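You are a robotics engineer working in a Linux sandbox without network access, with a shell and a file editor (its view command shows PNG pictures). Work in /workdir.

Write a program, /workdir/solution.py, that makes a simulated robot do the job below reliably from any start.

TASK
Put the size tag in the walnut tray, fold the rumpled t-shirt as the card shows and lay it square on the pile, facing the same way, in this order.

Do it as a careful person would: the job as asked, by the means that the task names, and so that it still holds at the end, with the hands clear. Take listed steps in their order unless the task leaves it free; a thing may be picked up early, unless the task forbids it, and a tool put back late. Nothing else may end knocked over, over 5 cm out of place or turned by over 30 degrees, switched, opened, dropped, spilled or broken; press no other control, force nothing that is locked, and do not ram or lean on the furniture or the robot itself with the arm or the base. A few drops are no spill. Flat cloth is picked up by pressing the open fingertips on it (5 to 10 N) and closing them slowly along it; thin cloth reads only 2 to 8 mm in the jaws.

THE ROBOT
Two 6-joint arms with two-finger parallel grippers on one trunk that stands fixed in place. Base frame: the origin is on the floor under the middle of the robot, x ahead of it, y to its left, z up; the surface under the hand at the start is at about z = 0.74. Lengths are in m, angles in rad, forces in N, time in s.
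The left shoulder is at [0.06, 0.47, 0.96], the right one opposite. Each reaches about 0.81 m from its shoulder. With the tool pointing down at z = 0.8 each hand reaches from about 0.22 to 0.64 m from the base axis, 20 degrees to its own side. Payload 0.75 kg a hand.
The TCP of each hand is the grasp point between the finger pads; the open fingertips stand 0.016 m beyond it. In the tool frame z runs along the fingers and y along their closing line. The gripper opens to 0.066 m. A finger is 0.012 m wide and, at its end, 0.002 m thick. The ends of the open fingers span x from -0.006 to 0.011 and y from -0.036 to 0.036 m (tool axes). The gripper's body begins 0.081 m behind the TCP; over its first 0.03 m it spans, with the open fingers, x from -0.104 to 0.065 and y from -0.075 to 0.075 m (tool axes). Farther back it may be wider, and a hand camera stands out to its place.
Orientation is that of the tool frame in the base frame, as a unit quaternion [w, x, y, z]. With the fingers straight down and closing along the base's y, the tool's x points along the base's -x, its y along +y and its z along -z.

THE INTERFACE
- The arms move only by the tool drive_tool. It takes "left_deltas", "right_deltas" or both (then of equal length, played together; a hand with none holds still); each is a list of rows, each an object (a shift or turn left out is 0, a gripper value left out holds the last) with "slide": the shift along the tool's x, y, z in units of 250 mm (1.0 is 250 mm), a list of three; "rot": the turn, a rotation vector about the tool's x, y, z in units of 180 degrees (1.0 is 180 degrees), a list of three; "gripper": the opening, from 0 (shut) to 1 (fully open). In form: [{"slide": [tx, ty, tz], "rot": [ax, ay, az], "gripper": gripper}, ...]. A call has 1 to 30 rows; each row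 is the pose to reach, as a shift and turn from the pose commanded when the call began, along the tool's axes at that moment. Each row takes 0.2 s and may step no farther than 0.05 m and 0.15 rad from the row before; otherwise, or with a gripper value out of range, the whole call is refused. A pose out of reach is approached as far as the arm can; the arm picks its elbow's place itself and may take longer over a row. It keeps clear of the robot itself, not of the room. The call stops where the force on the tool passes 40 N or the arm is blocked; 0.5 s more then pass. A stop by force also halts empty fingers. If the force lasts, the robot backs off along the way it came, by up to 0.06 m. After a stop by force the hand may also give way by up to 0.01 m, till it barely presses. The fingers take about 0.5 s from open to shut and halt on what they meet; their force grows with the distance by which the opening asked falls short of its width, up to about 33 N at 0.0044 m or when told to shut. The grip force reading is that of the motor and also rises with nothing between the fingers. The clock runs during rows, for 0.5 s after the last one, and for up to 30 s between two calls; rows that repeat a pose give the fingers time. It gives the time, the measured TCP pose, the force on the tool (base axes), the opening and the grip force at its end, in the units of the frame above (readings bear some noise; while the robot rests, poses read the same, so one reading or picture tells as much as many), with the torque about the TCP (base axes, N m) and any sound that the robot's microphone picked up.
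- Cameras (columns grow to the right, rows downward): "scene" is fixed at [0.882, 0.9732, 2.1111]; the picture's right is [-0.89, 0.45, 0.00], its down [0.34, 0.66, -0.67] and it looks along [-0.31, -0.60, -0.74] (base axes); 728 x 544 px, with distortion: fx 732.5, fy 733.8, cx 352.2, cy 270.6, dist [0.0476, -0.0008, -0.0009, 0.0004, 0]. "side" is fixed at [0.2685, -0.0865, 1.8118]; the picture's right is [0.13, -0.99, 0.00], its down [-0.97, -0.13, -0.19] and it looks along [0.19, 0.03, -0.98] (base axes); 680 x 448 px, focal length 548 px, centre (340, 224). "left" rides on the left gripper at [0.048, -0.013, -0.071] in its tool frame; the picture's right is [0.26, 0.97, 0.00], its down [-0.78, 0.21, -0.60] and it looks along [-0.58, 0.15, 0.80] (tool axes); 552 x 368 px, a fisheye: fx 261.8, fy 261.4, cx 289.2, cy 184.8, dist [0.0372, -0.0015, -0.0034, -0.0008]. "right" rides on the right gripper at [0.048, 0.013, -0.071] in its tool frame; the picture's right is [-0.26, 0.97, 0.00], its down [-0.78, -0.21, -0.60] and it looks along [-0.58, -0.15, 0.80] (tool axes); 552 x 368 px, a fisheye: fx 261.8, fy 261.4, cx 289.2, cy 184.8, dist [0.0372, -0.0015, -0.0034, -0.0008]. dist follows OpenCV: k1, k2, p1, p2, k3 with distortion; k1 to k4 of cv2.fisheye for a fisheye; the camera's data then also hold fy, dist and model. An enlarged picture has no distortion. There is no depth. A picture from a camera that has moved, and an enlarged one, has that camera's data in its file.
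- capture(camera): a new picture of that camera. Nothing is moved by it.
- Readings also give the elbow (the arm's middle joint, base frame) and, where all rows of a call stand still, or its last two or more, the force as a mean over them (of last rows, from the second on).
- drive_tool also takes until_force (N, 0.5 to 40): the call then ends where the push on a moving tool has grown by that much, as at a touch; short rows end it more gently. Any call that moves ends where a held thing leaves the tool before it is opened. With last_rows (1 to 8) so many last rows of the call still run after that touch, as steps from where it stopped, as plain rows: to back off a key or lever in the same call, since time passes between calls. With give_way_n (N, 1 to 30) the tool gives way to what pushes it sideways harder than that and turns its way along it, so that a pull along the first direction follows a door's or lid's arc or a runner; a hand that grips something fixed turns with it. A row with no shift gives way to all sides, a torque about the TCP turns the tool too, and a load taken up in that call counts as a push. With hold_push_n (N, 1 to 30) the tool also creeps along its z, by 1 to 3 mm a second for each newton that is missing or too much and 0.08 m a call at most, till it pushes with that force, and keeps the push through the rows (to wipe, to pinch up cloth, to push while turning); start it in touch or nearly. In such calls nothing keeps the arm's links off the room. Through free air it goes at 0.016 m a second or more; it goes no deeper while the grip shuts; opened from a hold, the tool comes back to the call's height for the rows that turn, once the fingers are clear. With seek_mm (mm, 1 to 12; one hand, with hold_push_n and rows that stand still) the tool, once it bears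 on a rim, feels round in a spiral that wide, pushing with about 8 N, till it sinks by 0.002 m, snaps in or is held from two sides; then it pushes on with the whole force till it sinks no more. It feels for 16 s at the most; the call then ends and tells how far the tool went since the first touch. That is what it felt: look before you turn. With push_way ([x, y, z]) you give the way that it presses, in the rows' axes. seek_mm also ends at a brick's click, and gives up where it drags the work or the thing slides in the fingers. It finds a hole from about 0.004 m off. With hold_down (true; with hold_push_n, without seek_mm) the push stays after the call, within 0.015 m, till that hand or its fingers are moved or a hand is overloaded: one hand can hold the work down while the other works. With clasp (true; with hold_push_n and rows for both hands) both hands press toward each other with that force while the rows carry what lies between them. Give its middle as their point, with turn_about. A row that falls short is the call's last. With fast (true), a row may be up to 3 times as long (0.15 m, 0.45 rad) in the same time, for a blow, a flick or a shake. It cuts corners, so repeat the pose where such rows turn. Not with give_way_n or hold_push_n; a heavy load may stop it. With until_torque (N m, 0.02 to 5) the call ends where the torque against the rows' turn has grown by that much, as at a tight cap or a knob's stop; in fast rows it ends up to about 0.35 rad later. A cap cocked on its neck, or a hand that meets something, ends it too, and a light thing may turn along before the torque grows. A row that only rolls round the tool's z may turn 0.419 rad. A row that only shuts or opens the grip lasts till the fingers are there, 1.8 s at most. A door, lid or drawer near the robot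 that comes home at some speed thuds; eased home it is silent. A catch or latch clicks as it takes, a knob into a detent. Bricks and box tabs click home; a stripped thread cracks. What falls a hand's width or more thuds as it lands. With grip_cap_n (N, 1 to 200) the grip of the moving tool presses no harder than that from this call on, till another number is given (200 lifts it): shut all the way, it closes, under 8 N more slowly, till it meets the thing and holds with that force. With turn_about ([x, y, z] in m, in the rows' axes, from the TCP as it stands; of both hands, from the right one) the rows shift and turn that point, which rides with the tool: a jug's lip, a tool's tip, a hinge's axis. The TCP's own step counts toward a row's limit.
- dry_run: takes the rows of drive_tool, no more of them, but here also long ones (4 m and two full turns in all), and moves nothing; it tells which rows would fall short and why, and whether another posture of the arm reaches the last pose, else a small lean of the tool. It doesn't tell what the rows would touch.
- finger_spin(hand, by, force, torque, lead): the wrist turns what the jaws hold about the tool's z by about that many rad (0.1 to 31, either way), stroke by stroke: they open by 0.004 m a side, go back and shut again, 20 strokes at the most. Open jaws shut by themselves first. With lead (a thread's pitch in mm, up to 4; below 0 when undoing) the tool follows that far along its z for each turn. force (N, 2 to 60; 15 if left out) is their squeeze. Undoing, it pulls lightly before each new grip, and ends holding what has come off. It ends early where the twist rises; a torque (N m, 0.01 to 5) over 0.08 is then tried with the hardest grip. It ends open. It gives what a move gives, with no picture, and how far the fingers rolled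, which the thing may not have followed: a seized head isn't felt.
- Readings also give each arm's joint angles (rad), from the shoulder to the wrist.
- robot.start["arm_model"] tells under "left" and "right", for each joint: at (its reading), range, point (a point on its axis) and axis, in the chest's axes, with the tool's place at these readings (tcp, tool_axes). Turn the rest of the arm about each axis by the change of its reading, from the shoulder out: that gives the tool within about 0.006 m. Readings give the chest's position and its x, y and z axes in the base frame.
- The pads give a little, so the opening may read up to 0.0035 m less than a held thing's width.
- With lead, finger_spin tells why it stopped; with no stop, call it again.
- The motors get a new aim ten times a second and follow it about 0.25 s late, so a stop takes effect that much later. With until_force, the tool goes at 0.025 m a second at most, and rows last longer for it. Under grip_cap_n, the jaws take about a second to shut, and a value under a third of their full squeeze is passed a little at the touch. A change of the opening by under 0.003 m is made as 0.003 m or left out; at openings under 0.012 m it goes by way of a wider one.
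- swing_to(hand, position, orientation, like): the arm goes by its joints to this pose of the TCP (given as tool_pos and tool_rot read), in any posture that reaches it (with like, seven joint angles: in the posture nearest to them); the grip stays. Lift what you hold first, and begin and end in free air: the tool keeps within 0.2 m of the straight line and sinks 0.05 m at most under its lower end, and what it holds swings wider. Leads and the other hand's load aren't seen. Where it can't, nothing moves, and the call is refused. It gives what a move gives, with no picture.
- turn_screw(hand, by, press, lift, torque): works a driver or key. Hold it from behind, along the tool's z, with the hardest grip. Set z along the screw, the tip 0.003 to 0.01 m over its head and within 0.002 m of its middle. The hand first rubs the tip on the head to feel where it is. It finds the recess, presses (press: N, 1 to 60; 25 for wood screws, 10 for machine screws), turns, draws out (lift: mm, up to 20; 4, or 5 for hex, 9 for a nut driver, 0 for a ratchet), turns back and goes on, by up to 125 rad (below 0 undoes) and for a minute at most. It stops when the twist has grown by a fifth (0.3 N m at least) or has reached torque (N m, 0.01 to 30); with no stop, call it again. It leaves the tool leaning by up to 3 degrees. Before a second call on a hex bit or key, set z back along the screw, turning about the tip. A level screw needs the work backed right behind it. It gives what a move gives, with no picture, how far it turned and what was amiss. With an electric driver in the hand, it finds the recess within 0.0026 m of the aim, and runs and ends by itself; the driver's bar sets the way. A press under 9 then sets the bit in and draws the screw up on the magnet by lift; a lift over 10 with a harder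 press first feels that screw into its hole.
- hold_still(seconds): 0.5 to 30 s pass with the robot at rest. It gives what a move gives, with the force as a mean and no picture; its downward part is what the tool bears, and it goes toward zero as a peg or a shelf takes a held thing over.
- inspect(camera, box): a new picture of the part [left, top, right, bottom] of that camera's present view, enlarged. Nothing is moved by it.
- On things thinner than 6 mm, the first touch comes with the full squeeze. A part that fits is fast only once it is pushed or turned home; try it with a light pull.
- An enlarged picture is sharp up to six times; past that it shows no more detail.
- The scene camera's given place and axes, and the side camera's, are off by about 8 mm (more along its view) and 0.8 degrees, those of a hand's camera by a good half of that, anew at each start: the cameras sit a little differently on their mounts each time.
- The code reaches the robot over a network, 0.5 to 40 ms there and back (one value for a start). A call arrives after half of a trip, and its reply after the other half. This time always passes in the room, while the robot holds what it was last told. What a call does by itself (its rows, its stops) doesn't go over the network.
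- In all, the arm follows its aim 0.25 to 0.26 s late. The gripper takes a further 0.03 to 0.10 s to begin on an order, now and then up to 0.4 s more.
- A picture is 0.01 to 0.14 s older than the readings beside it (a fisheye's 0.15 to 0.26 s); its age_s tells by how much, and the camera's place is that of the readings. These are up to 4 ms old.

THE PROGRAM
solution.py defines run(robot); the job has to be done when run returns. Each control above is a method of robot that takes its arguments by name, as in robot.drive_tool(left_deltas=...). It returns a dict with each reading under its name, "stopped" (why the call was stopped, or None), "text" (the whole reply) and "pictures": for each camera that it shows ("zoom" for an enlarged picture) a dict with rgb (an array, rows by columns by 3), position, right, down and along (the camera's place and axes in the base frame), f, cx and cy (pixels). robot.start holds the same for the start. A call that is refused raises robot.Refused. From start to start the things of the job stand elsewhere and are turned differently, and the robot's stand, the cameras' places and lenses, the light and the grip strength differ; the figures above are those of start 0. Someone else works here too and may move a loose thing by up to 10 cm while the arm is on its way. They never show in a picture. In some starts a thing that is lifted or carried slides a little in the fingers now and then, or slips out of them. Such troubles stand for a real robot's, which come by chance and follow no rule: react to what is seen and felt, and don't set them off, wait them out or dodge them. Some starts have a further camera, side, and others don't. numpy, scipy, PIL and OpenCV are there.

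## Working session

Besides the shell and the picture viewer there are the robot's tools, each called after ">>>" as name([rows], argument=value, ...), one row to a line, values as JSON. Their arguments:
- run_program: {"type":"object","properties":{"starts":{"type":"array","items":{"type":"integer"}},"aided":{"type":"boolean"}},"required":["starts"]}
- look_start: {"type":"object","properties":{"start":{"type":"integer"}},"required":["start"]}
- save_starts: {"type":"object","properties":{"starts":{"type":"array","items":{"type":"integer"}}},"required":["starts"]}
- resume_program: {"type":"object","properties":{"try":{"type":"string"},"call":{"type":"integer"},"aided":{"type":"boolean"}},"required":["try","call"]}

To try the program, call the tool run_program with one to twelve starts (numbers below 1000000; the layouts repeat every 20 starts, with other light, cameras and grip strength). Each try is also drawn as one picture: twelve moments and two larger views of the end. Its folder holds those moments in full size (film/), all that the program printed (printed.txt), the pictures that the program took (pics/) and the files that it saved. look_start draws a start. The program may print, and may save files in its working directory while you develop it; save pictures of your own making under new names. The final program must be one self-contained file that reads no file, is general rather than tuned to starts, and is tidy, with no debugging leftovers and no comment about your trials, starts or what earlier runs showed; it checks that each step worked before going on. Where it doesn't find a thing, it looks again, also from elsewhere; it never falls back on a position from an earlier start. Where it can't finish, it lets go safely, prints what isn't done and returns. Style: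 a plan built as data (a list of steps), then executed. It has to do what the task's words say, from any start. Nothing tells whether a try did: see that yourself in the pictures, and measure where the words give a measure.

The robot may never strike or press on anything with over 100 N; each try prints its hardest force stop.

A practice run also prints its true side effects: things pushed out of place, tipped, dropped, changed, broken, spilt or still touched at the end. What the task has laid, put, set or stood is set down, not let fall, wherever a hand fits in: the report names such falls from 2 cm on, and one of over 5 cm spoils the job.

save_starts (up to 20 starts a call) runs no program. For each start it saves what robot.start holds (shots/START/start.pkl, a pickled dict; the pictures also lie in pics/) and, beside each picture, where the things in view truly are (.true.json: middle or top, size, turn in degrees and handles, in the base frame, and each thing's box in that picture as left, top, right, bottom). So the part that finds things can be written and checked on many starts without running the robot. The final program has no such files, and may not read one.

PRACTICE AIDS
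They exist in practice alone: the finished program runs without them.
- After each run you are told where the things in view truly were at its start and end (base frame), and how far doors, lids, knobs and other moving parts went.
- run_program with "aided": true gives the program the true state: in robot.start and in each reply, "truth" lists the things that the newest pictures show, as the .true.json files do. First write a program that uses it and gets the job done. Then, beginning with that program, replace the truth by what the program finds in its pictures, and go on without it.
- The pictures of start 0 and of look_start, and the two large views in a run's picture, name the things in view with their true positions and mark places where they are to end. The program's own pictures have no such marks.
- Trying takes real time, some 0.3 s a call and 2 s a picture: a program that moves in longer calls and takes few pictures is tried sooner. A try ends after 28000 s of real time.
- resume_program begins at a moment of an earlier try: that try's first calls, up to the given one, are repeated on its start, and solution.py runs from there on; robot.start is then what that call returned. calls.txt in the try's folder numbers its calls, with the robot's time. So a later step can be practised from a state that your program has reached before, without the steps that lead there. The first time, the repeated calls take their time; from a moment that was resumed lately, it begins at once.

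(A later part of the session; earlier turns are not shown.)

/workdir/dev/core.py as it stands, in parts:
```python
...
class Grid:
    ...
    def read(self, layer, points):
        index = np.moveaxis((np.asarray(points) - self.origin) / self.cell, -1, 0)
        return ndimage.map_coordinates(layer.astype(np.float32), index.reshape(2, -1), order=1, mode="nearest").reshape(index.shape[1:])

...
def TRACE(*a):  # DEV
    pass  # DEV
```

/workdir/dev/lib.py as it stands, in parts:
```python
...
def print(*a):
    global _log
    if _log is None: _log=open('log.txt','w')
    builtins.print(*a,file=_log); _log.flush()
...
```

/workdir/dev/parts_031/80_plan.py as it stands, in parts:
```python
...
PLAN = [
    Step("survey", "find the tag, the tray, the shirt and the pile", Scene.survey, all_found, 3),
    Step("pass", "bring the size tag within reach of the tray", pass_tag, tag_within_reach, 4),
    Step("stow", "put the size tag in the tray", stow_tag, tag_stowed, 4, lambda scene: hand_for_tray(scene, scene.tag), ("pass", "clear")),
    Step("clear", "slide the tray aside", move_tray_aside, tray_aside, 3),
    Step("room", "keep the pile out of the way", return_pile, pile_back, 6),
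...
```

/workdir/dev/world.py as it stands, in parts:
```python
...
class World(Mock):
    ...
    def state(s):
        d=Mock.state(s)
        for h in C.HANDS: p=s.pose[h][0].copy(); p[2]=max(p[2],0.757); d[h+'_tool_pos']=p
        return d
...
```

>>> run_program(starts=[240,241,242,244,246,247,249,251,252,255,257,258], aided=true)

```text
start 240: the program ran to its end; ended at 654 s after 397 calls; force stops 0; side effects: none; picture: runs/031_start240/film.png
truly, at the start (base frame, m): size tag middle [0.476, -0.416, 0.791], turned -61.0 degrees; walnut tray top [0.371, 0.249, 0.745], turned -74.0 degrees; rumpled green t-shirt middle [0.363, 0.039, 0.773], its own corners (two of the hem, then the upper outer ends) [[0.317, -0.043, 0.742], [0.282, 0.13, 0.745], [0.353, 0.107, 0.741], [0.368, 0.018, 0.741]], the middle of its top edge [0.375, 0.106, 0.742], 18% lying open; walnut tray middle [0.371, 0.249, 0.751], turned -74.0 degrees; folded green t-shirt middle [0.501, -0.411, 0.771], turned -66.0 degrees; folded green t-shirt middle [0.508, -0.404, 0.75], turned -68.0 degrees
truly, at the end (base frame, m): size tag middle [0.386, 0.384, 0.754], turned 106.0 degrees; walnut tray top [0.386, 0.385, 0.745], turned -73.0 degrees; rumpled green t-shirt middle [0.488, -0.414, 0.793], its own corners (two of the hem, then the upper outer ends) [[0.577, -0.342, 0.791], [0.572, -0.397, 0.783], [0.48, -0.396, 0.782], [0.513, -0.42, 0.8]], the middle of its top edge [0.596, -0.367, 0.791], 31% lying open; walnut tray middle [0.386, 0.385, 0.751], turned -73.0 degrees; folded green t-shirt middle [0.493, -0.405, 0.771], turned -67.0 degrees; folded green t-shirt middle [0.501, -0.406, 0.75], turned -68.0 degrees
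Trying to fold the other side in and lay the shirt on the pile: the cloth slipped out of the fingers.
CRASH

start 241: the program ran to its end; ended at 366 s after 235 calls; force stops 0; side effects: none; picture: runs/031_start241/film.png
truly, at the start (base frame, m): size tag middle [0.428, -0.279, 0.791], turned -91.0 degrees; walnut tray top [0.458, 0.407, 0.745], turned -74.0 degrees; rumpled green t-shirt middle [0.498, 0.158, 0.773], its own corners (two of the hem, then the upper outer ends) [[0.445, 0.079, 0.742], [0.424, 0.255, 0.745], [0.493, 0.226, 0.741], [0.501, 0.136, 0.741]], the middle of its top edge [0.515, 0.223, 0.742], 18% lying open; folded green t-shirt middle [0.452, -0.287, 0.771], turned -95.0 degrees; folded green t-shirt middle [0.462, -0.289, 0.75], turned -98.0 degrees; walnut tray middle [0.458, 0.407, 0.751], turned -74.0 degrees
truly, at the end (base frame, m): size tag middle [0.457, 0.405, 0.754], turned -166.0 degrees; walnut tray top [0.458, 0.407, 0.745], turned -74.0 degrees; rumpled green t-shirt middle [0.446, -0.275, 0.793], its own corners (two of the hem, then the upper outer ends) [[0.547, -0.187, 0.773], [0.553, -0.313, 0.783], [0.474, -0.24, 0.783], [0.459, -0.303, 0.795]], the middle of its top edge [0.55, -0.276, 0.79], 29% lying open; walnut tray middle [0.458, 0.407, 0.751], turned -74.0 degrees; folded green t-shirt middle [0.445, -0.283, 0.771], turned -95.0 degrees; folded green t-shirt middle [0.451, -0.289, 0.75], turned -96.0 degrees
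The job is done.

start 242: the program ran to its end; ended at 520 s after 285 calls; force stops 0; side effects: shirt pile was pushed out of place; picture: runs/031_start242/film.png
truly, at the start (base frame, m): size tag middle [0.398, -0.316, 0.791], turned -54.0 degrees; walnut tray top [0.437, 0.401, 0.745], turned -106.0 degrees; rumpled green t-shirt middle [0.441, 0.088, 0.773], its own corners (two of the hem, then the upper outer ends) [[0.366, 0.03, 0.742], [0.4, 0.203, 0.745], [0.457, 0.155, 0.741], [0.437, 0.067, 0.741]], the middle of its top edge [0.477, 0.145, 0.742], 18% lying open; folded green t-shirt middle [0.422, -0.307, 0.771], turned -59.0 degrees; folded green t-shirt middle [0.427, -0.302, 0.75], turned -61.0 degrees; walnut tray middle [0.437, 0.401, 0.751], turned -106.0 degrees
truly, at the end (base frame, m): size tag middle [0.439, 0.4, 0.754], turned -16.0 degrees; walnut tray top [0.437, 0.401, 0.745], turned -106.0 degrees; rumpled green t-shirt middle [0.392, -0.112, 0.794], its own corners (two of the hem, then the upper outer ends) [[0.512, -0.064, 0.79], [0.454, -0.104, 0.783], [0.446, -0.084, 0.785], [0.391, -0.151, 0.795]], the middle of its top edge [0.504, -0.119, 0.786], 28% lying open; folded green t-shirt middle [0.395, -0.118, 0.771], turned -100.0 degrees; folded green t-shirt middle [0.405, -0.132, 0.75], turned -101.0 degrees; folding card middle [0.788, 0.075, 0.873], turned -86.0 degrees
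Trying to spread the shirt: the cloth slipped out of the fingers.
CRASH

start 244: the program ran to its end; ended at 487 s after 280 calls; force stops 1, the hardest at 40 N; side effects: shirt pile was pushed out of place; picture: runs/031_start244/film.png
truly, at the start (base frame, m): size tag middle [0.543, -0.336, 0.791], turned -91.0 degrees; walnut tray top [0.498, 0.335, 0.745], turned -127.0 degrees; rumpled green t-shirt middle [0.561, 0.097, 0.773], its own corners (two of the hem, then the upper outer ends) [[0.5, 0.025, 0.742], [0.5, 0.202, 0.745], [0.566, 0.165, 0.741], [0.562, 0.075, 0.741]], the middle of its top edge [0.587, 0.159, 0.742], 19% lying open; walnut tray middle [0.498, 0.335, 0.751], turned -127.0 degrees; folded green t-shirt middle [0.568, -0.344, 0.771], turned -95.0 degrees; folded green t-shirt middle [0.577, -0.346, 0.75], turned -98.0 degrees
truly, at the end (base frame, m): size tag middle [0.495, 0.393, 0.754], turned 141.0 degrees; walnut tray top [0.5, 0.392, 0.745], turned -128.0 degrees; rumpled green t-shirt middle [0.415, -0.121, 0.795], its own corners (two of the hem, then the upper outer ends) [[0.5, -0.15, 0.784], [0.512, -0.189, 0.782], [0.456, -0.114, 0.783], [0.419, -0.166, 0.805]], the middle of its top edge [0.523, -0.141, 0.808], 27% lying open; folded green t-shirt middle [0.414, -0.121, 0.771], turned -106.0 degrees; folded green t-shirt middle [0.425, -0.133, 0.75], turned -106.0 degrees; folding card middle [0.886, 0.092, 0.873], turned -79.0 degrees
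Trying to fold one side and sleeve in: the cloth slipped out of the fingers.
Trying to spread the shirt: the cloth slipped out of the fingers.
CRASH

start 246: the program ran to its end; ended at 437 s after 256 calls; force stops 2, the hardest at 40 N; side effects: none; picture: runs/031_start246/film.png
truly, at the start (base frame, m): size tag middle [0.363, -0.355, 0.791], turned -92.0 degrees; walnut tray top [0.411, 0.28, 0.745], turned -89.0 degrees; rumpled green t-shirt middle [0.414, -0.03, 0.773], its own corners (two of the hem, then the upper outer ends) [[0.36, -0.107, 0.742], [0.342, 0.068, 0.745], [0.41, 0.039, 0.741], [0.416, -0.051, 0.741]], the middle of its top edge [0.432, 0.035, 0.742], 19% lying open; folded green t-shirt middle [0.387, -0.363, 0.771], turned -96.0 degrees; folded green t-shirt middle [0.397, -0.366, 0.75], turned -99.0 degrees; walnut tray middle [0.411, 0.28, 0.751], turned -89.0 degrees
truly, at the end (base frame, m): size tag middle [0.408, 0.283, 0.754], turned 180.0 degrees; walnut tray top [0.408, 0.285, 0.745], turned -90.0 degrees; rumpled green t-shirt middle [0.371, -0.363, 0.793], its own corners (two of the hem, then the upper outer ends) [[0.482, -0.35, 0.783], [0.476, -0.388, 0.783], [0.406, -0.313, 0.783], [0.383, -0.41, 0.797]], the middle of its top edge [0.471, -0.375, 0.797], 27% lying open; walnut tray middle [0.408, 0.285, 0.751], turned -90.0 degrees; folded green t-shirt middle [0.391, -0.361, 0.771], turned -99.0 degrees; folded green t-shirt middle [0.407, -0.365, 0.75], turned -98.0 degrees
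The job is done.

start 247: the program ran to its end; ended at 568 s after 334 calls; force stops 0; side effects: shirt pile was pushed out of place; picture: runs/031_start247/film.png
truly, at the start (base frame, m): size tag middle [0.484, -0.407, 0.791], turned -59.0 degrees; walnut tray top [0.416, 0.365, 0.745], turned -57.0 degrees; rumpled green t-shirt middle [0.49, 0.068, 0.773], its own corners (two of the hem, then the upper outer ends) [[0.425, -0.001, 0.742], [0.433, 0.175, 0.745], [0.496, 0.136, 0.741], [0.489, 0.046, 0.741]], the middle of its top edge [0.518, 0.129, 0.742], 18% lying open; folded green t-shirt middle [0.509, -0.4, 0.771], turned -63.0 degrees; folded green t-shirt middle [0.515, -0.396, 0.75], turned -66.0 degrees; walnut tray middle [0.416, 0.365, 0.751], turned -57.0 degrees; folding card middle [0.745, 0.013, 0.873], turned -102.0 degrees
truly, at the end (base frame, m): size tag middle [0.416, 0.404, 0.754], turned -59.0 degrees; walnut tray top [0.418, 0.401, 0.745], turned -58.0 degrees; rumpled green t-shirt middle [0.394, -0.111, 0.793], its own corners (two of the hem, then the upper outer ends) [[0.494, -0.126, 0.783], [0.491, -0.166, 0.783], [0.409, -0.082, 0.782], [0.409, -0.162, 0.791]], the middle of its top edge [0.494, -0.133, 0.791], 28% lying open; folded green t-shirt middle [0.404, -0.117, 0.771], turned -106.0 degrees; folded green t-shirt middle [0.407, -0.127, 0.75], turned -106.0 degrees; folding card middle [0.751, 0.007, 0.873], turned -100.0 degrees; walnut tray middle [0.418, 0.401, 0.751], turned -58.0 degrees
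Trying to fold the other side in and lay the shirt on the pile: the cloth slipped out of the fingers.
CRASH

start 249: the program ran to its end; ended at 494 s after 296 calls; force stops 0; side effects: none; picture: runs/031_start249/film.png
truly, at the start (base frame, m): size tag middle [0.524, -0.396, 0.791], turned -105.0 degrees; walnut tray top [0.559, 0.411, 0.745], turned -56.0 degrees; rumpled green t-shirt middle [0.578, 0.055, 0.773], its own corners (two of the hem, then the upper outer ends) [[0.523, -0.022, 0.742], [0.508, 0.155, 0.745], [0.576, 0.124, 0.741], [0.58, 0.034, 0.741]], the middle of its top edge [0.598, 0.12, 0.742], 18% lying open
truly, at the end (base frame, m): size tag middle [0.551, 0.411, 0.754], turned -147.0 degrees; walnut tray top [0.555, 0.415, 0.745], turned -56.0 degrees; rumpled green t-shirt middle [0.562, -0.407, 0.794], its own corners (two of the hem, then the upper outer ends) [[0.668, -0.362, 0.785], [0.647, -0.417, 0.787], [0.604, -0.376, 0.783], [0.559, -0.446, 0.793]], the middle of its top edge [0.681, -0.418, 0.797], 29% lying open; walnut tray middle [0.555, 0.415, 0.751], turned -56.0 degrees
The job is done.

start 251: the program ran to its end; ended at 533 s after 298 calls; force stops 0; side effects: none; picture: runs/031_start251/film.png
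truly, at the start (base frame, m): size tag middle [0.372, -0.328, 0.791], turned -113.0 degrees; walnut tray top [0.424, 0.411, 0.745], turned -88.0 degrees; rumpled green t-shirt middle [0.397, 0.12, 0.773], its own corners (two of the hem, then the upper outer ends) [[0.319, 0.065, 0.742], [0.363, 0.236, 0.745], [0.417, 0.185, 0.741], [0.392, 0.099, 0.741]], the middle of its top edge [0.436, 0.174, 0.742], 18% lying open; walnut tray middle [0.424, 0.411, 0.751], turned -88.0 degrees; folded green t-shirt middle [0.391, -0.344, 0.771], turned -117.0 degrees; folded green t-shirt middle [0.4, -0.34, 0.75], turned -120.0 degrees
truly, at the end (base frame, m): size tag middle [0.422, 0.408, 0.754], turned -178.0 degrees; walnut tray top [0.424, 0.411, 0.745], turned -88.0 degrees; rumpled green t-shirt middle [0.535, 0.048, 0.753], its own corners (two of the hem, then the upper outer ends) [[0.438, 0.162, 0.743], [0.402, 0.149, 0.746], [0.535, -0.113, 0.743], [0.489, 0.084, 0.741]], the middle of its top edge [0.63, -0.07, 0.742], 47% lying open; folded green t-shirt middle [0.384, -0.347, 0.771], turned -112.0 degrees; folded green t-shirt middle [0.394, -0.351, 0.75], turned -111.0 degrees; walnut tray middle [0.424, 0.411, 0.751], turned -88.0 degrees
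Trying to spread the shirt: the cloth slipped out of the fingers.
Trying to fold the other side in and lay the shirt on the pile: the cloth slipped out of the fingers.
CRASH

start 252: the program ran to its end; ended at 466 s after 283 calls; force stops 0; side effects: none; picture: runs/031_start252/film.png
truly, at the start (base frame, m): size tag middle [0.434, -0.32, 0.791], turned -75.0 degrees; walnut tray top [0.531, 0.261, 0.745], turned -69.0 degrees; rumpled green t-shirt middle [0.53, -0.015, 0.773], its own corners (two of the hem, then the upper outer ends) [[0.508, -0.107, 0.742], [0.428, 0.05, 0.745], [0.503, 0.047, 0.741], [0.541, -0.034, 0.741]], the middle of its top edge [0.524, 0.052, 0.742], 19% lying open; folded green t-shirt middle [0.459, -0.321, 0.771], turned -80.0 degrees; walnut tray middle [0.531, 0.261, 0.751], turned -69.0 degrees; folded green t-shirt middle [0.47, -0.309, 0.75], turned -82.0 degrees
truly, at the end (base frame, m): size tag middle [0.525, 0.264, 0.754], turned -162.0 degrees; walnut tray top [0.531, 0.266, 0.745], turned -70.0 degrees; rumpled green t-shirt middle [0.442, -0.328, 0.792], its own corners (two of the hem, then the upper outer ends) [[0.539, -0.246, 0.789], [0.533, -0.3, 0.783], [0.463, -0.27, 0.783], [0.478, -0.373, 0.791]], the middle of its top edge [0.543, -0.291, 0.794], 27% lying open; walnut tray middle [0.531, 0.266, 0.751], turned -70.0 degrees; folded green t-shirt middle [0.451, -0.325, 0.771], turned -75.0 degrees; folded green t-shirt middle [0.459, -0.317, 0.75], turned -75.0 degrees
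The job is done.

start 255: the program ran to its end; ended at 571 s after 310 calls; force stops 0; side effects: none; picture: runs/031_start255/film.png
truly, at the start (base frame, m): size tag middle [0.389, -0.269, 0.791], turned -110.0 degrees; walnut tray top [0.365, 0.28, 0.745], turned -120.0 degrees; rumpled green t-shirt middle [0.42, 0.097, 0.773], its own corners (two of the hem, then the upper outer ends) [[0.402, 0.004, 0.742], [0.314, 0.157, 0.745], [0.389, 0.158, 0.741], [0.431, 0.078, 0.741]], the middle of its top edge [0.411, 0.163, 0.742], 19% lying open; walnut tray middle [0.365, 0.28, 0.751], turned -120.0 degrees; folded green t-shirt middle [0.41, -0.284, 0.771], turned -115.0 degrees; folded green t-shirt middle [0.419, -0.28, 0.75], turned -118.0 degrees
truly, at the end (base frame, m): size tag middle [0.372, 0.404, 0.754], turned 149.0 degrees; walnut tray top [0.378, 0.404, 0.745], turned -121.0 degrees; rumpled green t-shirt middle [0.36, 0.151, 0.75], its own corners (two of the hem, then the upper outer ends) [[0.466, 0.063, 0.742], [0.313, 0.079, 0.752], [0.346, 0.1, 0.741], [0.568, 0.201, 0.752]], the middle of its top edge [0.37, 0.035, 0.745], 42% lying open; folded green t-shirt middle [0.41, -0.284, 0.771], turned -115.0 degrees; walnut tray middle [0.378, 0.404, 0.751], turned -121.0 degrees; folded green t-shirt middle [0.419, -0.28, 0.75], turned -118.0 degrees; folding card middle [0.771, -0.032, 0.873], turned -77.0 degrees
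Trying to fold the hem to the collar: the cloth slipped out of the fingers.
CRASH

start 257: the program ran to its end; ended at 500 s after 288 calls; force stops 0; side effects: none; picture: runs/031_start257/film.png
truly, at the start (base frame, m): size tag middle [0.47, -0.451, 0.791], turned -99.0 degrees; walnut tray top [0.367, 0.094, 0.745], turned -105.0 degrees; rumpled green t-shirt middle [0.552, -0.068, 0.773], its own corners (two of the hem, then the upper outer ends) [[0.522, -0.158, 0.742], [0.456, 0.006, 0.745], [0.53, -0.003, 0.741], [0.561, -0.088, 0.741]], the middle of its top edge [0.552, -0.001, 0.742], 19% lying open; walnut tray middle [0.367, 0.094, 0.751], turned -105.0 degrees; folded green t-shirt middle [0.493, -0.462, 0.771], turned -103.0 degrees; folded green t-shirt middle [0.502, -0.463, 0.75], turned -106.0 degrees
truly, at the end (base frame, m): size tag middle [0.359, 0.107, 0.754], turned -103.0 degrees; walnut tray top [0.358, 0.103, 0.745], turned -104.0 degrees; rumpled green t-shirt middle [0.486, -0.448, 0.797], its own corners (two of the hem, then the upper outer ends) [[0.579, -0.441, 0.783], [0.567, -0.443, 0.783], [0.519, -0.403, 0.783], [0.487, -0.491, 0.806]], the middle of its top edge [0.599, -0.458, 0.786], 25% lying open; walnut tray middle [0.358, 0.103, 0.751], turned -104.0 degrees
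Trying to spread the shirt: the cloth slipped out of the fingers.
The job is done.

start 258: the program ran to its end; ended at 572 s after 326 calls; force stops 0; side effects: none; picture: runs/031_start258/film.png
truly, at the start (base frame, m): size tag middle [0.459, -0.404, 0.791], turned -115.0 degrees; walnut tray top [0.346, 0.251, 0.745], turned -102.0 degrees; rumpled green t-shirt middle [0.386, -0.077, 0.773], its own corners (two of the hem, then the upper outer ends) [[0.356, -0.167, 0.742], [0.29, -0.003, 0.745], [0.364, -0.012, 0.741], [0.395, -0.097, 0.741]], the middle of its top edge [0.386, -0.01, 0.742], 18% lying open; folded green t-shirt middle [0.477, -0.421, 0.771], turned -120.0 degrees; walnut tray middle [0.346, 0.251, 0.751], turned -102.0 degrees; folded green t-shirt middle [0.486, -0.418, 0.75], turned -123.0 degrees
truly, at the end (base frame, m): size tag middle [0.377, 0.382, 0.754], turned 169.0 degrees; walnut tray top [0.378, 0.385, 0.745], turned -101.0 degrees; rumpled green t-shirt middle [0.466, -0.436, 0.795], its own corners (two of the hem, then the upper outer ends) [[0.587, -0.446, 0.783], [0.54, -0.495, 0.783], [0.498, -0.424, 0.783], [0.44, -0.451, 0.808]], the middle of its top edge [0.569, -0.474, 0.798], 28% lying open; walnut tray middle [0.378, 0.385, 0.751], turned -101.0 degrees; folded green t-shirt middle [0.467, -0.423, 0.771], turned -121.0 degrees; folded green t-shirt middle [0.473, -0.42, 0.75], turned -120.0 degrees
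Trying to fold one side and sleeve in: the cloth slipped out of the fingers.
CRASH
```

```bash
cd /workdir/dev; wc -l final.py; cat parts/80_plan.py; nproc; uptime
```

```text
1630 final.py
# ---------------------------------------------------------------- the plan


def all_found(scene):
    return None not in (scene.tag, scene.tray, scene.pile) and scene.heap is not None


def ready_to_lay(scene):
    return side_folded(scene) and pile_fetched(scene)


def park(scene):
    scene.views([{}])


def parked(scene):
    return all(scene.body.pose(hand)[2] > CARRYING for hand in HANDS)


# A step whose check fails is taken again until its tries are used up. If what it needs no longer holds,
# the plan goes on from the first of the other steps named that has tries left.
Step = namedtuple("Step", "key goal action check tries needs otherwise", defaults=[lambda scene: True, ()])
PLAN = [
    Step("survey", "find the tag, the tray, the shirt and the pile", Scene.survey, all_found, 3),
    Step("pass", "bring the size tag within reach of the tray", pass_tag, tag_within_reach, 4),
    Step("stow", "put the size tag in the tray", stow_tag, tag_stowed, 4, lambda scene: hand_for_tray(scene, scene.tag), ("pass", "clear")),
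    Step("clear", "slide the tray aside", move_tray_aside, tray_aside, 3),
    Step("room", "keep the pile out of the way", return_pile, pile_back, 6),
    Step("spread", "spread the shirt", spread, is_spread, 16),
    Step("hem", "fold the hem to the collar", fold_hem, hem_folded, 4, lambda scene: flat(scene.shirt), ("spread", "pile")),
    Step("side", "fold one side and sleeve in", fold_side, side_folded, 4, lambda scene: doubled(scene.shirt), ("spread", "pile")),
    Step("fetch", "bring the pile within reach of both hands", fetch_pile, pile_fetched, 8),
    Step("lay", "fold the other side in and lay the shirt on the pile", lay_on_pile, lambda scene: scene.laid, 3, ready_to_lay, ("room", "pile")),
    Step("square", "have the shirt lie square on the pile", lambda scene: None, lies_square, 1),
    Step("pile", "put the pile back in its place", return_pile, pile_back, 6),
    Step("tray", "put the tray back in its place", move_tray_back, tray_back, 3),
    Step("park", "take the hands clear", park, parked, 2),
]


def get_clear(body):
    """After a step that broke off: opens what is shut and lifts what is low."""
    low = [hand for hand in HANDS if body.pose(hand)[2] < CARRYING - 0.03 or body.grips[hand] == 0]
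    if low:
        body.let_go(low, 0.8)


def attempt(work, scene, goal):
    """What a piece of work gives, or None if it broke off."""
    troubles = (Failed, scene.body.robot.Refused)
    try:
        return work(scene)
    except troubles as trouble:
        print(f"Trying to {goal}: {trouble}.")
        with suppress(*troubles):
            get_clear(scene.body)
        return None


def run(robot):
    scene, keys = Scene(Body(robot)), [step.key for step in PLAN]
    failures, done, index = Counter(), {}, 0
    while index < len(PLAN):
        step = PLAN[index]
        TRACE("step", step.key, scene.body.state["clock"])
        attempt(step.action, scene, step.goal)
        done[step.key] = attempt(step.check, scene, step.goal)
        TRACE("result", step.key, bool(done[step.key]))
        failures[step.key] += not done[step.key]
        if not done[step.key] and failures[step.key] < step.tries:
            if not attempt(step.needs, scene, step.goal):
                others = [keys.index(key) for key in step.otherwise]
                index = next((other for other in others if failures[keys[other]] < PLAN[other].tries), others[-1])
        elif all_found(scene):
            index += 1
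        else:
            break
    left_undone = [step.goal for step in PLAN if not done.get(step.key)]
    print("Not done: " + "; ".join(left_undone) + "." if left_undone else "The job is done.")
2
 06:26:15 up 21:03,  0 users,  load average: 0.56, 0.33, 0.23
```

```bash
cd /workdir/runs; for k in 240 241 242 244 246 247 249 251 252 255 257 258; do echo "== $k"; grep -E "^(step|.*step )" 031_start$k/printed.txt | awk '{printf "%s ", $0}' | sed 's/step //g' | cut -c1-700; echo; tail -n 2 031_start$k/printed.txt | cut -c1-200; done 2>&1 | head -80
```

```text
== 240

Trying to fold the other side in and lay the shirt on the pile: the cloth slipped out of the fingers.
CRASH
== 241

The job is done.
== 242

Trying to spread the shirt: the cloth slipped out of the fingers.
CRASH
== 244

Trying to spread the shirt: the cloth slipped out of the fingers.
CRASH
== 246

The job is done.
== 247

Trying to fold the other side in and lay the shirt on the pile: the cloth slipped out of the fingers.
CRASH
== 249

The job is done.
== 251

Trying to fold the other side in and lay the shirt on the pile: the cloth slipped out of the fingers.
CRASH
== 252

The job is done.
== 255

Trying to fold the hem to the collar: the cloth slipped out of the fingers.
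CRASH
== 257

Trying to spread the shirt: the cloth slipped out of the fingers.
The job is done.
== 258

Trying to fold one side and sleeve in: the cloth slipped out of the fingers.
CRASH
```

```bash
cd /workdir/dev; python3 pk.py 031 square 241 246 249 252 257 240 242 244 247 258 2>&1 | tail -5; (timeout 20 python3 -m pyflakes final.py 2>&1 || true) | head; grep -n "TRACE" final.py | head -3; grep -n "#" final.py | cut -c1-190 | head -80
```

```text
python3.13: No module named pyflakes
23:TAG_ZONES = (0.058, 0.022), (0.082, 0.032), TAG_SIZE, (0.106, 0.056)  # its lettering, the bare margin, its brim and what lies around it
31:# ---------------------------------------------------------------- geometry
171:# ---------------------------------------------------------------- pictures
239:    usual = arm.inverse(*frame_of(pose_at((0.45, 0.2), TABLE, -0.6)))  # here the readings' height can be trusted
271:# ---------------------------------------------------------------- the table from above
363:# ---------------------------------------------------------------- finding things
518:# ---------------------------------------------------------------- the shirt
520:# The shirt's own frame: its origin is the back of the neck, "along" runs from the hem up, "across" to the left of that.
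523:PRINT = [  # the signpost and its caption: along from and to, across from and to, how white
622:# ---------------------------------------------------------------- moving
792:# ---------------------------------------------------------------- handling cloth
797:# Where to pinch: the heading of the ridge to be raised, the least thickness wanted, and how far back along the ridge to try again.
923:# ---------------------------------------------------------------- keeping track
1073:# ---------------------------------------------------------------- the tag and the tray
1226:# ---------------------------------------------------------------- the pile
1229:# Where two fingertips push the pile: which way, how far behind its middle, and how sharply it can then be steered (rad/m).
1322:        on_table = min(part[:, 0].min(), body.aim(hand)[0]) > scene.edge + 0.01  # there the fingertips had better touch than ride up
1367:# ---------------------------------------------------------------- folding the shirt
1382:# How to take the shirt for spreading it: how far it is then turned, and whether it is laid away from the robot (1) or towards it (-1).
1554:# ---------------------------------------------------------------- the plan
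1573:# A step whose check fails is taken again until its tries are used up. If what it needs no longer holds,
1574:# the plan goes on from the first of the other steps named that has tries left.
```

```bash
cd /workdir/runs; ls 031_start241 | head -20; cat /workdir/dev/exp031.py | head -80; cat /workdir/dev/build.py
```

```text
calls.txt
eyes.pk
film
film.png
log.txt
pics
printed.txt
solution.py
v01_survey.pkl
v02_pass.pkl
v03_stow.pkl
v04_spread.pkl
v05_spread.pkl
v06_spread.pkl
v07_spread.pkl
v08_hem.pkl
v09_side.pkl
v10_fetch.pkl
v11_fetch.pkl
v12_fetch.pkl
import sys; sys.path.insert(0,'/workdir/dev')
import numpy as np, core as C
from core import *
from bench import bench, S, log
from exp025 import zoom
# start -> (step, which carry of that step (0 lift, 1 lay), poses passed, hand): the wrapper opens that hand once, to practise the recovery
DROP={240:('lay',0,3,'left'),251:('lay',0,5,'left'),247:('lay',1,5,'right'),258:('side',1,3,'right'),244:('side',0,4,'left'),255:('hem',0,4,'right'),242:('spread',0,4,'left'),257:('spread',1,2,'right')}
TURN=(246,249,252,241)
def setup(k):
    if not hasattr(S,'plan0'): S.plan0=list(C.PLAN); S.carry0=C.carry; S.sq0=C.lies_square
    def sq(scene):
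        ok=S.sq0(scene); scene.overhead(scene.pile.middle[1]); scene.views([{}]); zoom('laid',scene.pile.middle); return ok
    def park(scene): C.park(scene); scene.views([{'right':pose_at((0.33,-0.1),1.05,0.3)}]); zoom('end',scene.pile.middle)
    S.ns=0
    def spread(scene):
        C.spread(scene); S.ns+=1
        if k in TURN and S.ns==1:
            for toward in (-1,1):
                scene.see_shirt(scene.middle())
                hold=next((h for h in corner_holds(scene.shirt,np.pi/2) if pinch_poses(scene.body,h.spots,h.grip,h.turning)),None)
                log('TURN',hold)
                if hold: lay_out(scene,hold._replace(toward=toward))
    C.PLAN[:]=[s._replace(check=sq) if s.key=='square' else s._replace(action=park) if s.key=='park' else s._replace(action=spread) if s.key=='spread' else s for s in S.plan0]
    S.nc=0
    def carry(body,ways,step,rest=0):
        d=DROP.get(k)
        if d and S.step==d[0]:
            S.nc+=1
            if S.nc==d[1]+1:
                S.carry0(body,{h:w[:d[2]] for h,w in ways.items()},step)
                log('DROP',d); body.set_grip([d[3]],0.3); body.set_grip([d[3]],0.0); body.state[d[3]+'_opening']=0.0; return False
        return S.carry0(body,ways,step,rest)
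    C.carry=carry
S.cap=4500
def run(robot): bench(robot,setup)
import glob,re,sys
src=''.join(open(f).read() for f in sorted(glob.glob('/workdir/dev/parts/*.py')))
open('/workdir/dev/core.py','w').write(src.rstrip('\n')+'\n')
lines=[l for l in src.split('\n') if not l.lstrip().startswith('TRACE(') and not l.endswith('# DEV')]
out=re.sub(r'\n\n\n+(    )',r'\n\n\1','\n'.join(lines)); out=re.sub(r'\n{4,}','\n\n\n',out).rstrip('\n')+'\n'
compile(out,'final','exec'); open('/workdir/dev/final.py','w').write(out)
```

View /workdir/v/a.png

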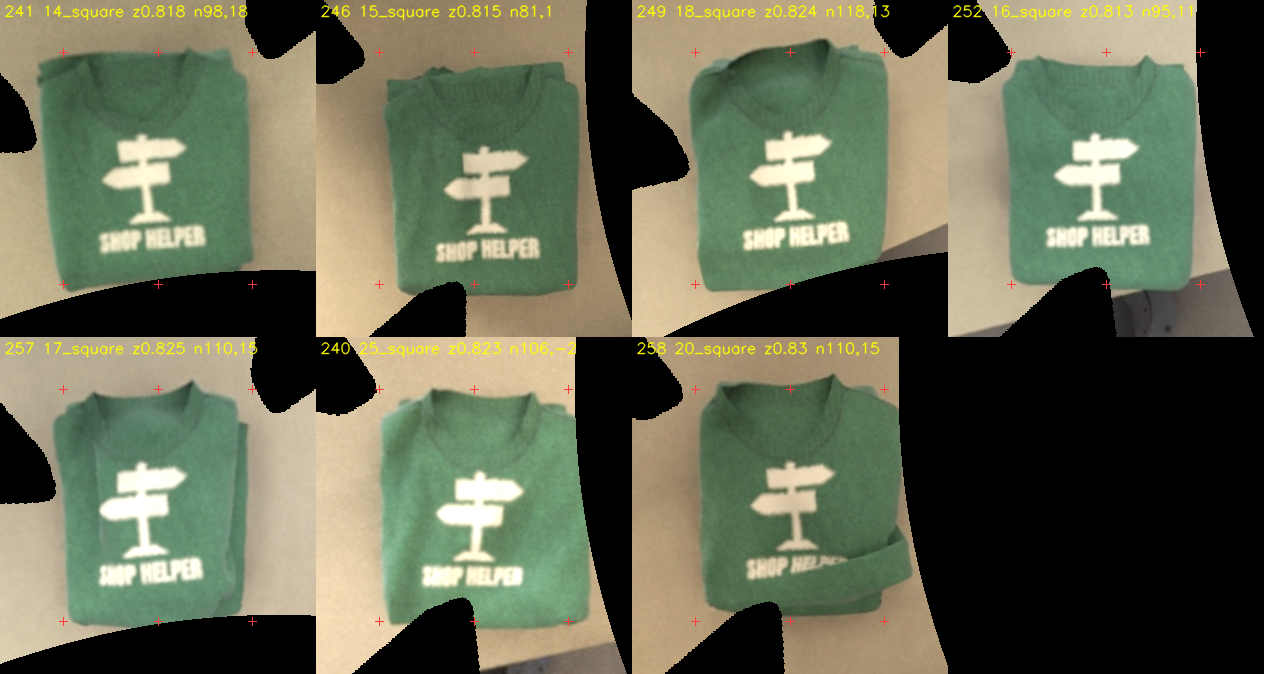

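```bash
cd /workdir/runs; grep -i step 031_start241/log.txt | head -3; for k in 240 241 244 246 251 255 257 258; do echo "== $k"; grep -aE "step " 031_start$k/log.txt | sed -E 's/.*step +//' | awk '{printf "%s:%d ", $1, $2}' | cut -c1-700; echo; tail -n 2 031_start$k/log.txt | cut -c1-160; done; grep -n "clock" /workdir/dev/final.py | head; sed -n 1,30p /workdir/dev/final.py
```

```text
step survey 0.0
step pass 17.2
step stow 52.5
== 240
survey:0 pass:16 stow:56 clear:76 room:93 spread:93 hem:127 side:160 fetch:196 fetch:229 lay:251 room:285 room:310 spread:331 spread:359 spread:382 hem:416 side:442 fetch:484 fetch:505 fetch:526 lay:548 square:594 pile:610 pile:630 


real 4522
== 241
survey:0 pass:17 stow:52 clear:74 room:74 spread:74 hem:115 side:141 fetch:180 fetch:212 lay:234 square:275 pile:290 pile:312 pile:334 tray:354 park:360 

PRINT The job is done.
real 2741
== 244
survey:0 pass:16 stow:58 clear:78 room:93 spread:93 hem:131 side:163 spread:204 spread:240 spread:269 spread:301 hem:327 side:353 fetch:397 fetch:429 lay:450 


real 4513
== 246
survey:0 pass:17 stow:56 clear:79 room:97 spread:97 spread:185 hem:229 side:254 fetch:298 lay:326 square:369 pile:385 tray:411 park:432 

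PRINT The job is done.
real 3900
== 251
survey:0 pass:16 stow:55 clear:77 room:77 spread:77 spread:114 hem:137 side:180 spread:218 spread:264 hem:298 side:323 fetch:373 fetch:403 lay:423 room:479 spread:504 


real 4662
== 255
survey:0 pass:16 stow:55 clear:76 room:92 spread:92 hem:130 spread:161 spread:193 spread:229 spread:265 spread:300 spread:333 spread:369 spread:399 spread:426 spread:454 hem:488 side:517 


real 4886
== 257
survey:0 pass:16 stow:43 clear:66 room:83 spread:83 spread:132 spread:160 spread:188 spread:213 hem:259 side:283 fetch:321 fetch:352 lay:373 square:412 pile:426 pile:450 tray:471 park:495 

PRINT The job is done.
real 4040
== 258
survey:0 pass:17 stow:54 clear:76 room:93 spread:93 hem:129 side:155 spread:199 spread:227 spread:260 spread:295 spread:328 hem:350 side:377 fetch:419 fetch:452 lay:473 square:511 pile:525 pile:549 


real 4587
"""Puts the size tag in the tray, folds the t-shirt as the card shows and lays it on the pile.

The arms first calibrate themselves from their hand cameras. Every later step looks at the table
from above, acts on what it sees and checks the result.
"""
from collections import Counter, namedtuple
from contextlib import suppress
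from itertools import combinations, permutations, product

import cv2
import numpy as np
from scipy import ndimage
from scipy.optimize import least_squares, minimize
from scipy.spatial.transform import Rotation

HANDS = ("left", "right")
SIGN = {"left": 1, "right": -1}
TABLE = 0.74
PILE_TOP, PILE_SIZE, PILE_NECK = TABLE + 0.042, (0.208, 0.18), 0.1
PACKET_TOP = PILE_TOP + 0.02
TRAY_FLOOR, TRAY_RIM, TRAY_SIZE = TABLE + 0.005, TABLE + 0.022, (0.13, 0.13)
TAG_HEIGHT, TAG_SIZE = 0.018, (0.09, 0.04)
TAG_ZONES = (0.058, 0.022), (0.082, 0.032), TAG_SIZE, (0.106, 0.056)  # its lettering, the bare margin, its brim and what lies around it
UP = np.array([0.0, 0.0, 1.0])


class Failed(Exception):
    """A step can't be finished."""
```

```bash
cd /workdir/dev; cat > /tmp/e32.py <<'E'
p='/workdir/dev/parts/80_plan.py'
s=open(p).read()
def sub(a,b):
    global s
    assert s.count(a)==1,a
    s=s.replace(a,b)
sub('''# A step whose check fails is taken again until its tries are used up. If what it needs no longer holds,
# the plan goes on from the first of the other steps named that has tries left.
Step = namedtuple("Step", "key goal action check tries needs otherwise", defaults=[lambda scene: True, ()])''',
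'''# A step whose check fails is taken again until its tries are used up or its time on the clock has passed.
# If what it needs no longer holds, the plan goes on from the first of the other steps named that may still be tried.
Step = namedtuple("Step", "key goal action check tries needs otherwise until", defaults=[lambda scene: True, (), np.inf])''')
sub('spread, is_spread, 16),','spread, is_spread, 16, until=540),')
sub('''    failures, done, index = Counter(), {}, 0
''','''    failures, done, index = Counter(), {}, 0

    def may_try(step):
        return failures[step.key] < step.tries and scene.body.state["clock"] < step.until

''')
sub('if not done[step.key] and failures[step.key] < step.tries:','if not done[step.key] and may_try(step):')
sub('if failures[keys[other]] < PLAN[other].tries), others[-1])','if may_try(PLAN[other])), others[-1])')
open(p,'w').write(s)
E
python3 /tmp/e32.py && python3 build.py && cat > /tmp/chk.py <<'E'
import ast,builtins,symtable,re,sys
src=open('/workdir/dev/final.py').read()
st=symtable.symtable(src,'f','exec')
top={s.get_name() for s in st.get_symbols() if s.is_assigned() or s.is_imported() or s.is_namespace()}
used=set()
def walk(t):
    for s in t.get_symbols():
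        if s.is_global() and s.is_referenced(): used.add(s.get_name())
        if t.get_type()=='function' and s.is_local() and not s.is_referenced() and not s.is_parameter() and s.get_name()!='_' and not any(s.get_name() in [x.get_name() for x in c.get_symbols()] for c in t.get_children()): print('unused local',t.get_name(),s.get_name())
    for c in t.get_children(): walk(c)
walk(st)
print('undefined',[n for n in used if n not in top and not hasattr(builtins,n)])
print('unused',[n for n in top if len(re.findall(r'\b'+n+r'\b',src))<2])
for m in re.findall(r'    def (\w+)',src):
    if len(re.findall(r'\b'+m+r'\b',src))<2: print('unused method',m)
print([l for l in src.split('\n') if re.search(r'open\(|pickle|truth|TRACE|DEV|imwrite|trial',l)])
E
python3 /tmp/chk.py; diff core.py final.py | grep '^<' | grep -v 'TRACE(' | head; grep -n "def fold_hem" -A8 final.py; grep -n "def fold_side" -A8 final.py;  grep -n "def spread" -A14 final.py; python3 -c "import final; print(len(final.PLAN))"
```

```text
unused local hand_balls half
unused local find_pile along
unused local find_pile across
unused local print_model along
unused local print_model across
unused local clear middles
unused local move width
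unused local _settled across
unused local _settled lean
unused local _between i
unused local _drive end
unused local _drive part
unused local _call rot
unused local press_down before
unused local press_down lag
unused local pinch others
unused local carry passed
unused local both row
unused local free_spots angle
unused local pushing_poses yaws
unused local run keys
undefined []
unused []
[]
<     def __repr__(self):  # DEV
<         return f"Box({self.middle.round(4)}, {np.degrees(self.angle):.1f}, {self.size.round(3)})"  # DEV
< 
<     def __repr__(self):  # DEV
<         try:  # DEV
<             more = self.frame and (np.round(self.lower_edge(), 4), [round(1000 * self.extent(w)[1]) for w in (-0.08, 0, 0.08, 0.1, 0.12)])  # DEV
<         except Failed:  # DEV
<             more = "narrow"  # DEV
<         return f"Shirt({self.match:.2f} {self.distortion:.2f} {self.frame} {more})"  # DEV
< 
1478:def fold_hem(scene):
1479-    """Lifts the shirt along its waist and lays it down doubled, the hem under the collar."""
1480-    body, frame = scene.body, frame_of_shirt(scene)
1481-    toward = -np.sign(np.cos(frame.angle))
1482-    sides = {hand: -toward * SIGN[hand] for hand in HANDS}
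1483-    pinch(body, {h: Spot(frame.world(HALFWAY + 0.0045 * s, 0.13 * s), frame.angle + np.pi / 2, 0.002) for h, s in sides.items()}, 0.42)
1484-    x = max(0.52, scene.edge + 0.26) if toward > 0 else max(0.31, scene.edge + 0.04)
1485-    drape(body, vec(x, scene.middle()), np.pi / 2, vec(toward, 0), HEM_FOLD)
1486-    body.let_go(HANDS, 0.35, vec(0.025 * toward, 0))
1514:def fold_side(scene):
1515-    """Lifts the shirt along one side's fold, turns it and lays it down with that side and sleeve underneath."""
1516-    body, frame = scene.body, frame_of_shirt(scene)
1517-    pinch(body, seam_spots(scene.shirt, FIRST_SIDE), 0.72, wrap(-np.pi / 2 - frame.angle))
1518-    x, y = max(0.285, scene.edge + 0.02), 0.076 + np.linalg.norm(body.pose("left")[:2] - body.pose("right")[:2]) / 2
1519-    course = lay_course(0.3, min(scene.farthest(y), 0.6) - x, 0.03, 0.024)
1520-    drape(body, vec(x, y), np.pi / 2, vec(-1, 0), course)
1521-    body.let_go(HANDS, 0.4, vec(-0.025, 0))
1522-
1453:def spread(scene):
1454-    """Lifts the shirt and lays it out, by the best hold that the hands can take."""
1455-    scene.body.room.pop("heap", None)
1456-    if scene.shirt is None:
1457-        scene.see_shirt(np.clip(scene.heap[:, 1].mean(), -0.08, 0.08))
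1458-    scene.hem_pulls = 0 if scene.shirt.frame else scene.hem_pulls
1459-    for hold in shoulder_holds(scene.shirt) + hem_holds(scene) + corner_holds(scene.shirt):
1460-        if pinch_poses(scene.body, hold.spots, hold.grip, hold.turning):
1461-            return lay_out(scene, hold)
1462-    draw_in(scene)
1463-
1464-
1465-def flat(shirt):
1466-    """Face up, the collar near or far. A hem that is tucked under, short of the waist, falls open when the waist is lifted."""
1467-    if shirt.frame is None or abs(wrap(shirt.frame.angle, np.pi)) > 0.6:
14
```

```bash
cd /workdir/dev; cp -r parts parts_032; cp final.py final_032.py; cp core.py core_032.py; tail -n 25 world.py; (EXP=exp031 OMP_NUM_THREADS=1 timeout 130 python3 world.py 230 2>&1 | tail -n 6 | cut -c1-200); cp final.py /workdir/solution.py
```

```text
    def capture(s,camera):
        if camera not in C.HANDS: return {'pictures':{}}
        v=[v for v in s.V if v.hand==camera][0]; p,R=s.state()[camera+'_tool_pos'],s.pose[camera][1]; ax=v.mount_axes@R.T; pos=p+R@v.mount_place; F=s.field[camera]
        if camera not in s.rays: s.rays[camera]=v.rays(np.argwhere(F)[:,::-1])
        d=s.rays[camera]@ax; d[:,2]=np.minimum(d[:,2],-0.05); hit=lambda z:pos[:2]+d[:,:2]*((z-pos[2])/d[:,2])[:,None]
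        col=np.zeros((len(d),3)); col[:]=(180,165,135); xy=hit(0.74); col[xy[:,0]<s.edge]=(85,85,85); col[s.card.distance(xy)<0]=(190,190,190); G=(55,110,70)
        def pr(F,xy): m=np.nonzero(np.abs(xy-F.middle).max(1)<0.2)[0]; w=C.print_model(F.local(xy[m]))[:,None]; col[m]=col[m]*(1-w)+w*vec(230,225,200)
        def shirt(z):
            F,st=s.shirt; H=HALF.copy(); H[:,0]=np.maximum(H[:,0],-0.35 if st=='spread' else -0.41 if st=='spread2' else -0.205); P=np.r_[H,H[::-1]*[1,-1]]; P[:,1]=np.clip(P[:,1],-0.095 if st in('side','lay') else -1,0.095 if st=='lay' else 1)
            xy=hit(z); col[inpoly(F.world(*P.T),xy)]=G; pr(F,xy)
        if s.shirt is None: col[inpoly(HEAP+s.heap,hit(0.745))]=G
        elif s.shirt[1]!='lay': shirt(0.745)
        col[s.tray.distance(hit(0.758))<0]=(95,68,55); col[s.pile.distance(hit(0.765))<0]=G; pr(s.pile.moved(s.pile.world(0.104,0)),hit(0.782))
        if s.shirt and s.shirt[1]=='lay': shirt(0.8)
        xy=hit(0.8 if s.pile.distance(s.tag.middle)<0 else 0.76); col[s.tag.distance(xy)<0]=(205,172,125); l=s.tag.local(xy); col[(abs(l[:,0])<0.029)&(abs(l[:,1])<0.011)&(l[:,0]%0.008<0.005)]=(70,55,40)
        rgb=v.rgb.copy(); rgb[F]=col
        return {'pictures':{camera:dict(rgb=rgb,position=pos,right=ax[0],down=ax[1],along=ax[2],f=v.focal[0],fy=v.focal[1],cx=v.centre[0],cy=v.centre[1],dist=v.lens[3::-1])}}
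if __name__=='__main__':
    import builtins
    SETUP=__import__(os.environ['EXP']).setup if 'EXP' in os.environ else None
    for k in map(int,sys.argv[1:]):
        d=f'/tmp/world_start{k}'; os.makedirs(d,exist_ok=True); os.chdir(d); w=World(k); devkit._log=None; Bn.S.n=0
        C.calibrate=lambda *a:None; cf=C.clear_field; C.clear_field=lambda V:w.field[V[0].hand]; t=time.time(); Bn.bench(w,SETUP); C.clear_field=cf
        L=open('log.txt').read().split('\n'); print(k,'t',round(w.t),'cpu',round(time.time()-t),' '.join(l.split()[1]+('' if 'True' in l else '!') for l in L if l.startswith('result')),'| off',(1000*(w.pile.middle-w.home[0].middle)).round(),(1000*(w.tray.middle-w.home[1].middle)).round())
        if any('CRASH' in l for l in L): print('\n'.join(L[-9:]))
The job is done.
230 t 263 cpu 59 survey pass stow clear room spread hem side fetch! fetch lay square pile tray park | off [3. 2.] [0. 0.]
```

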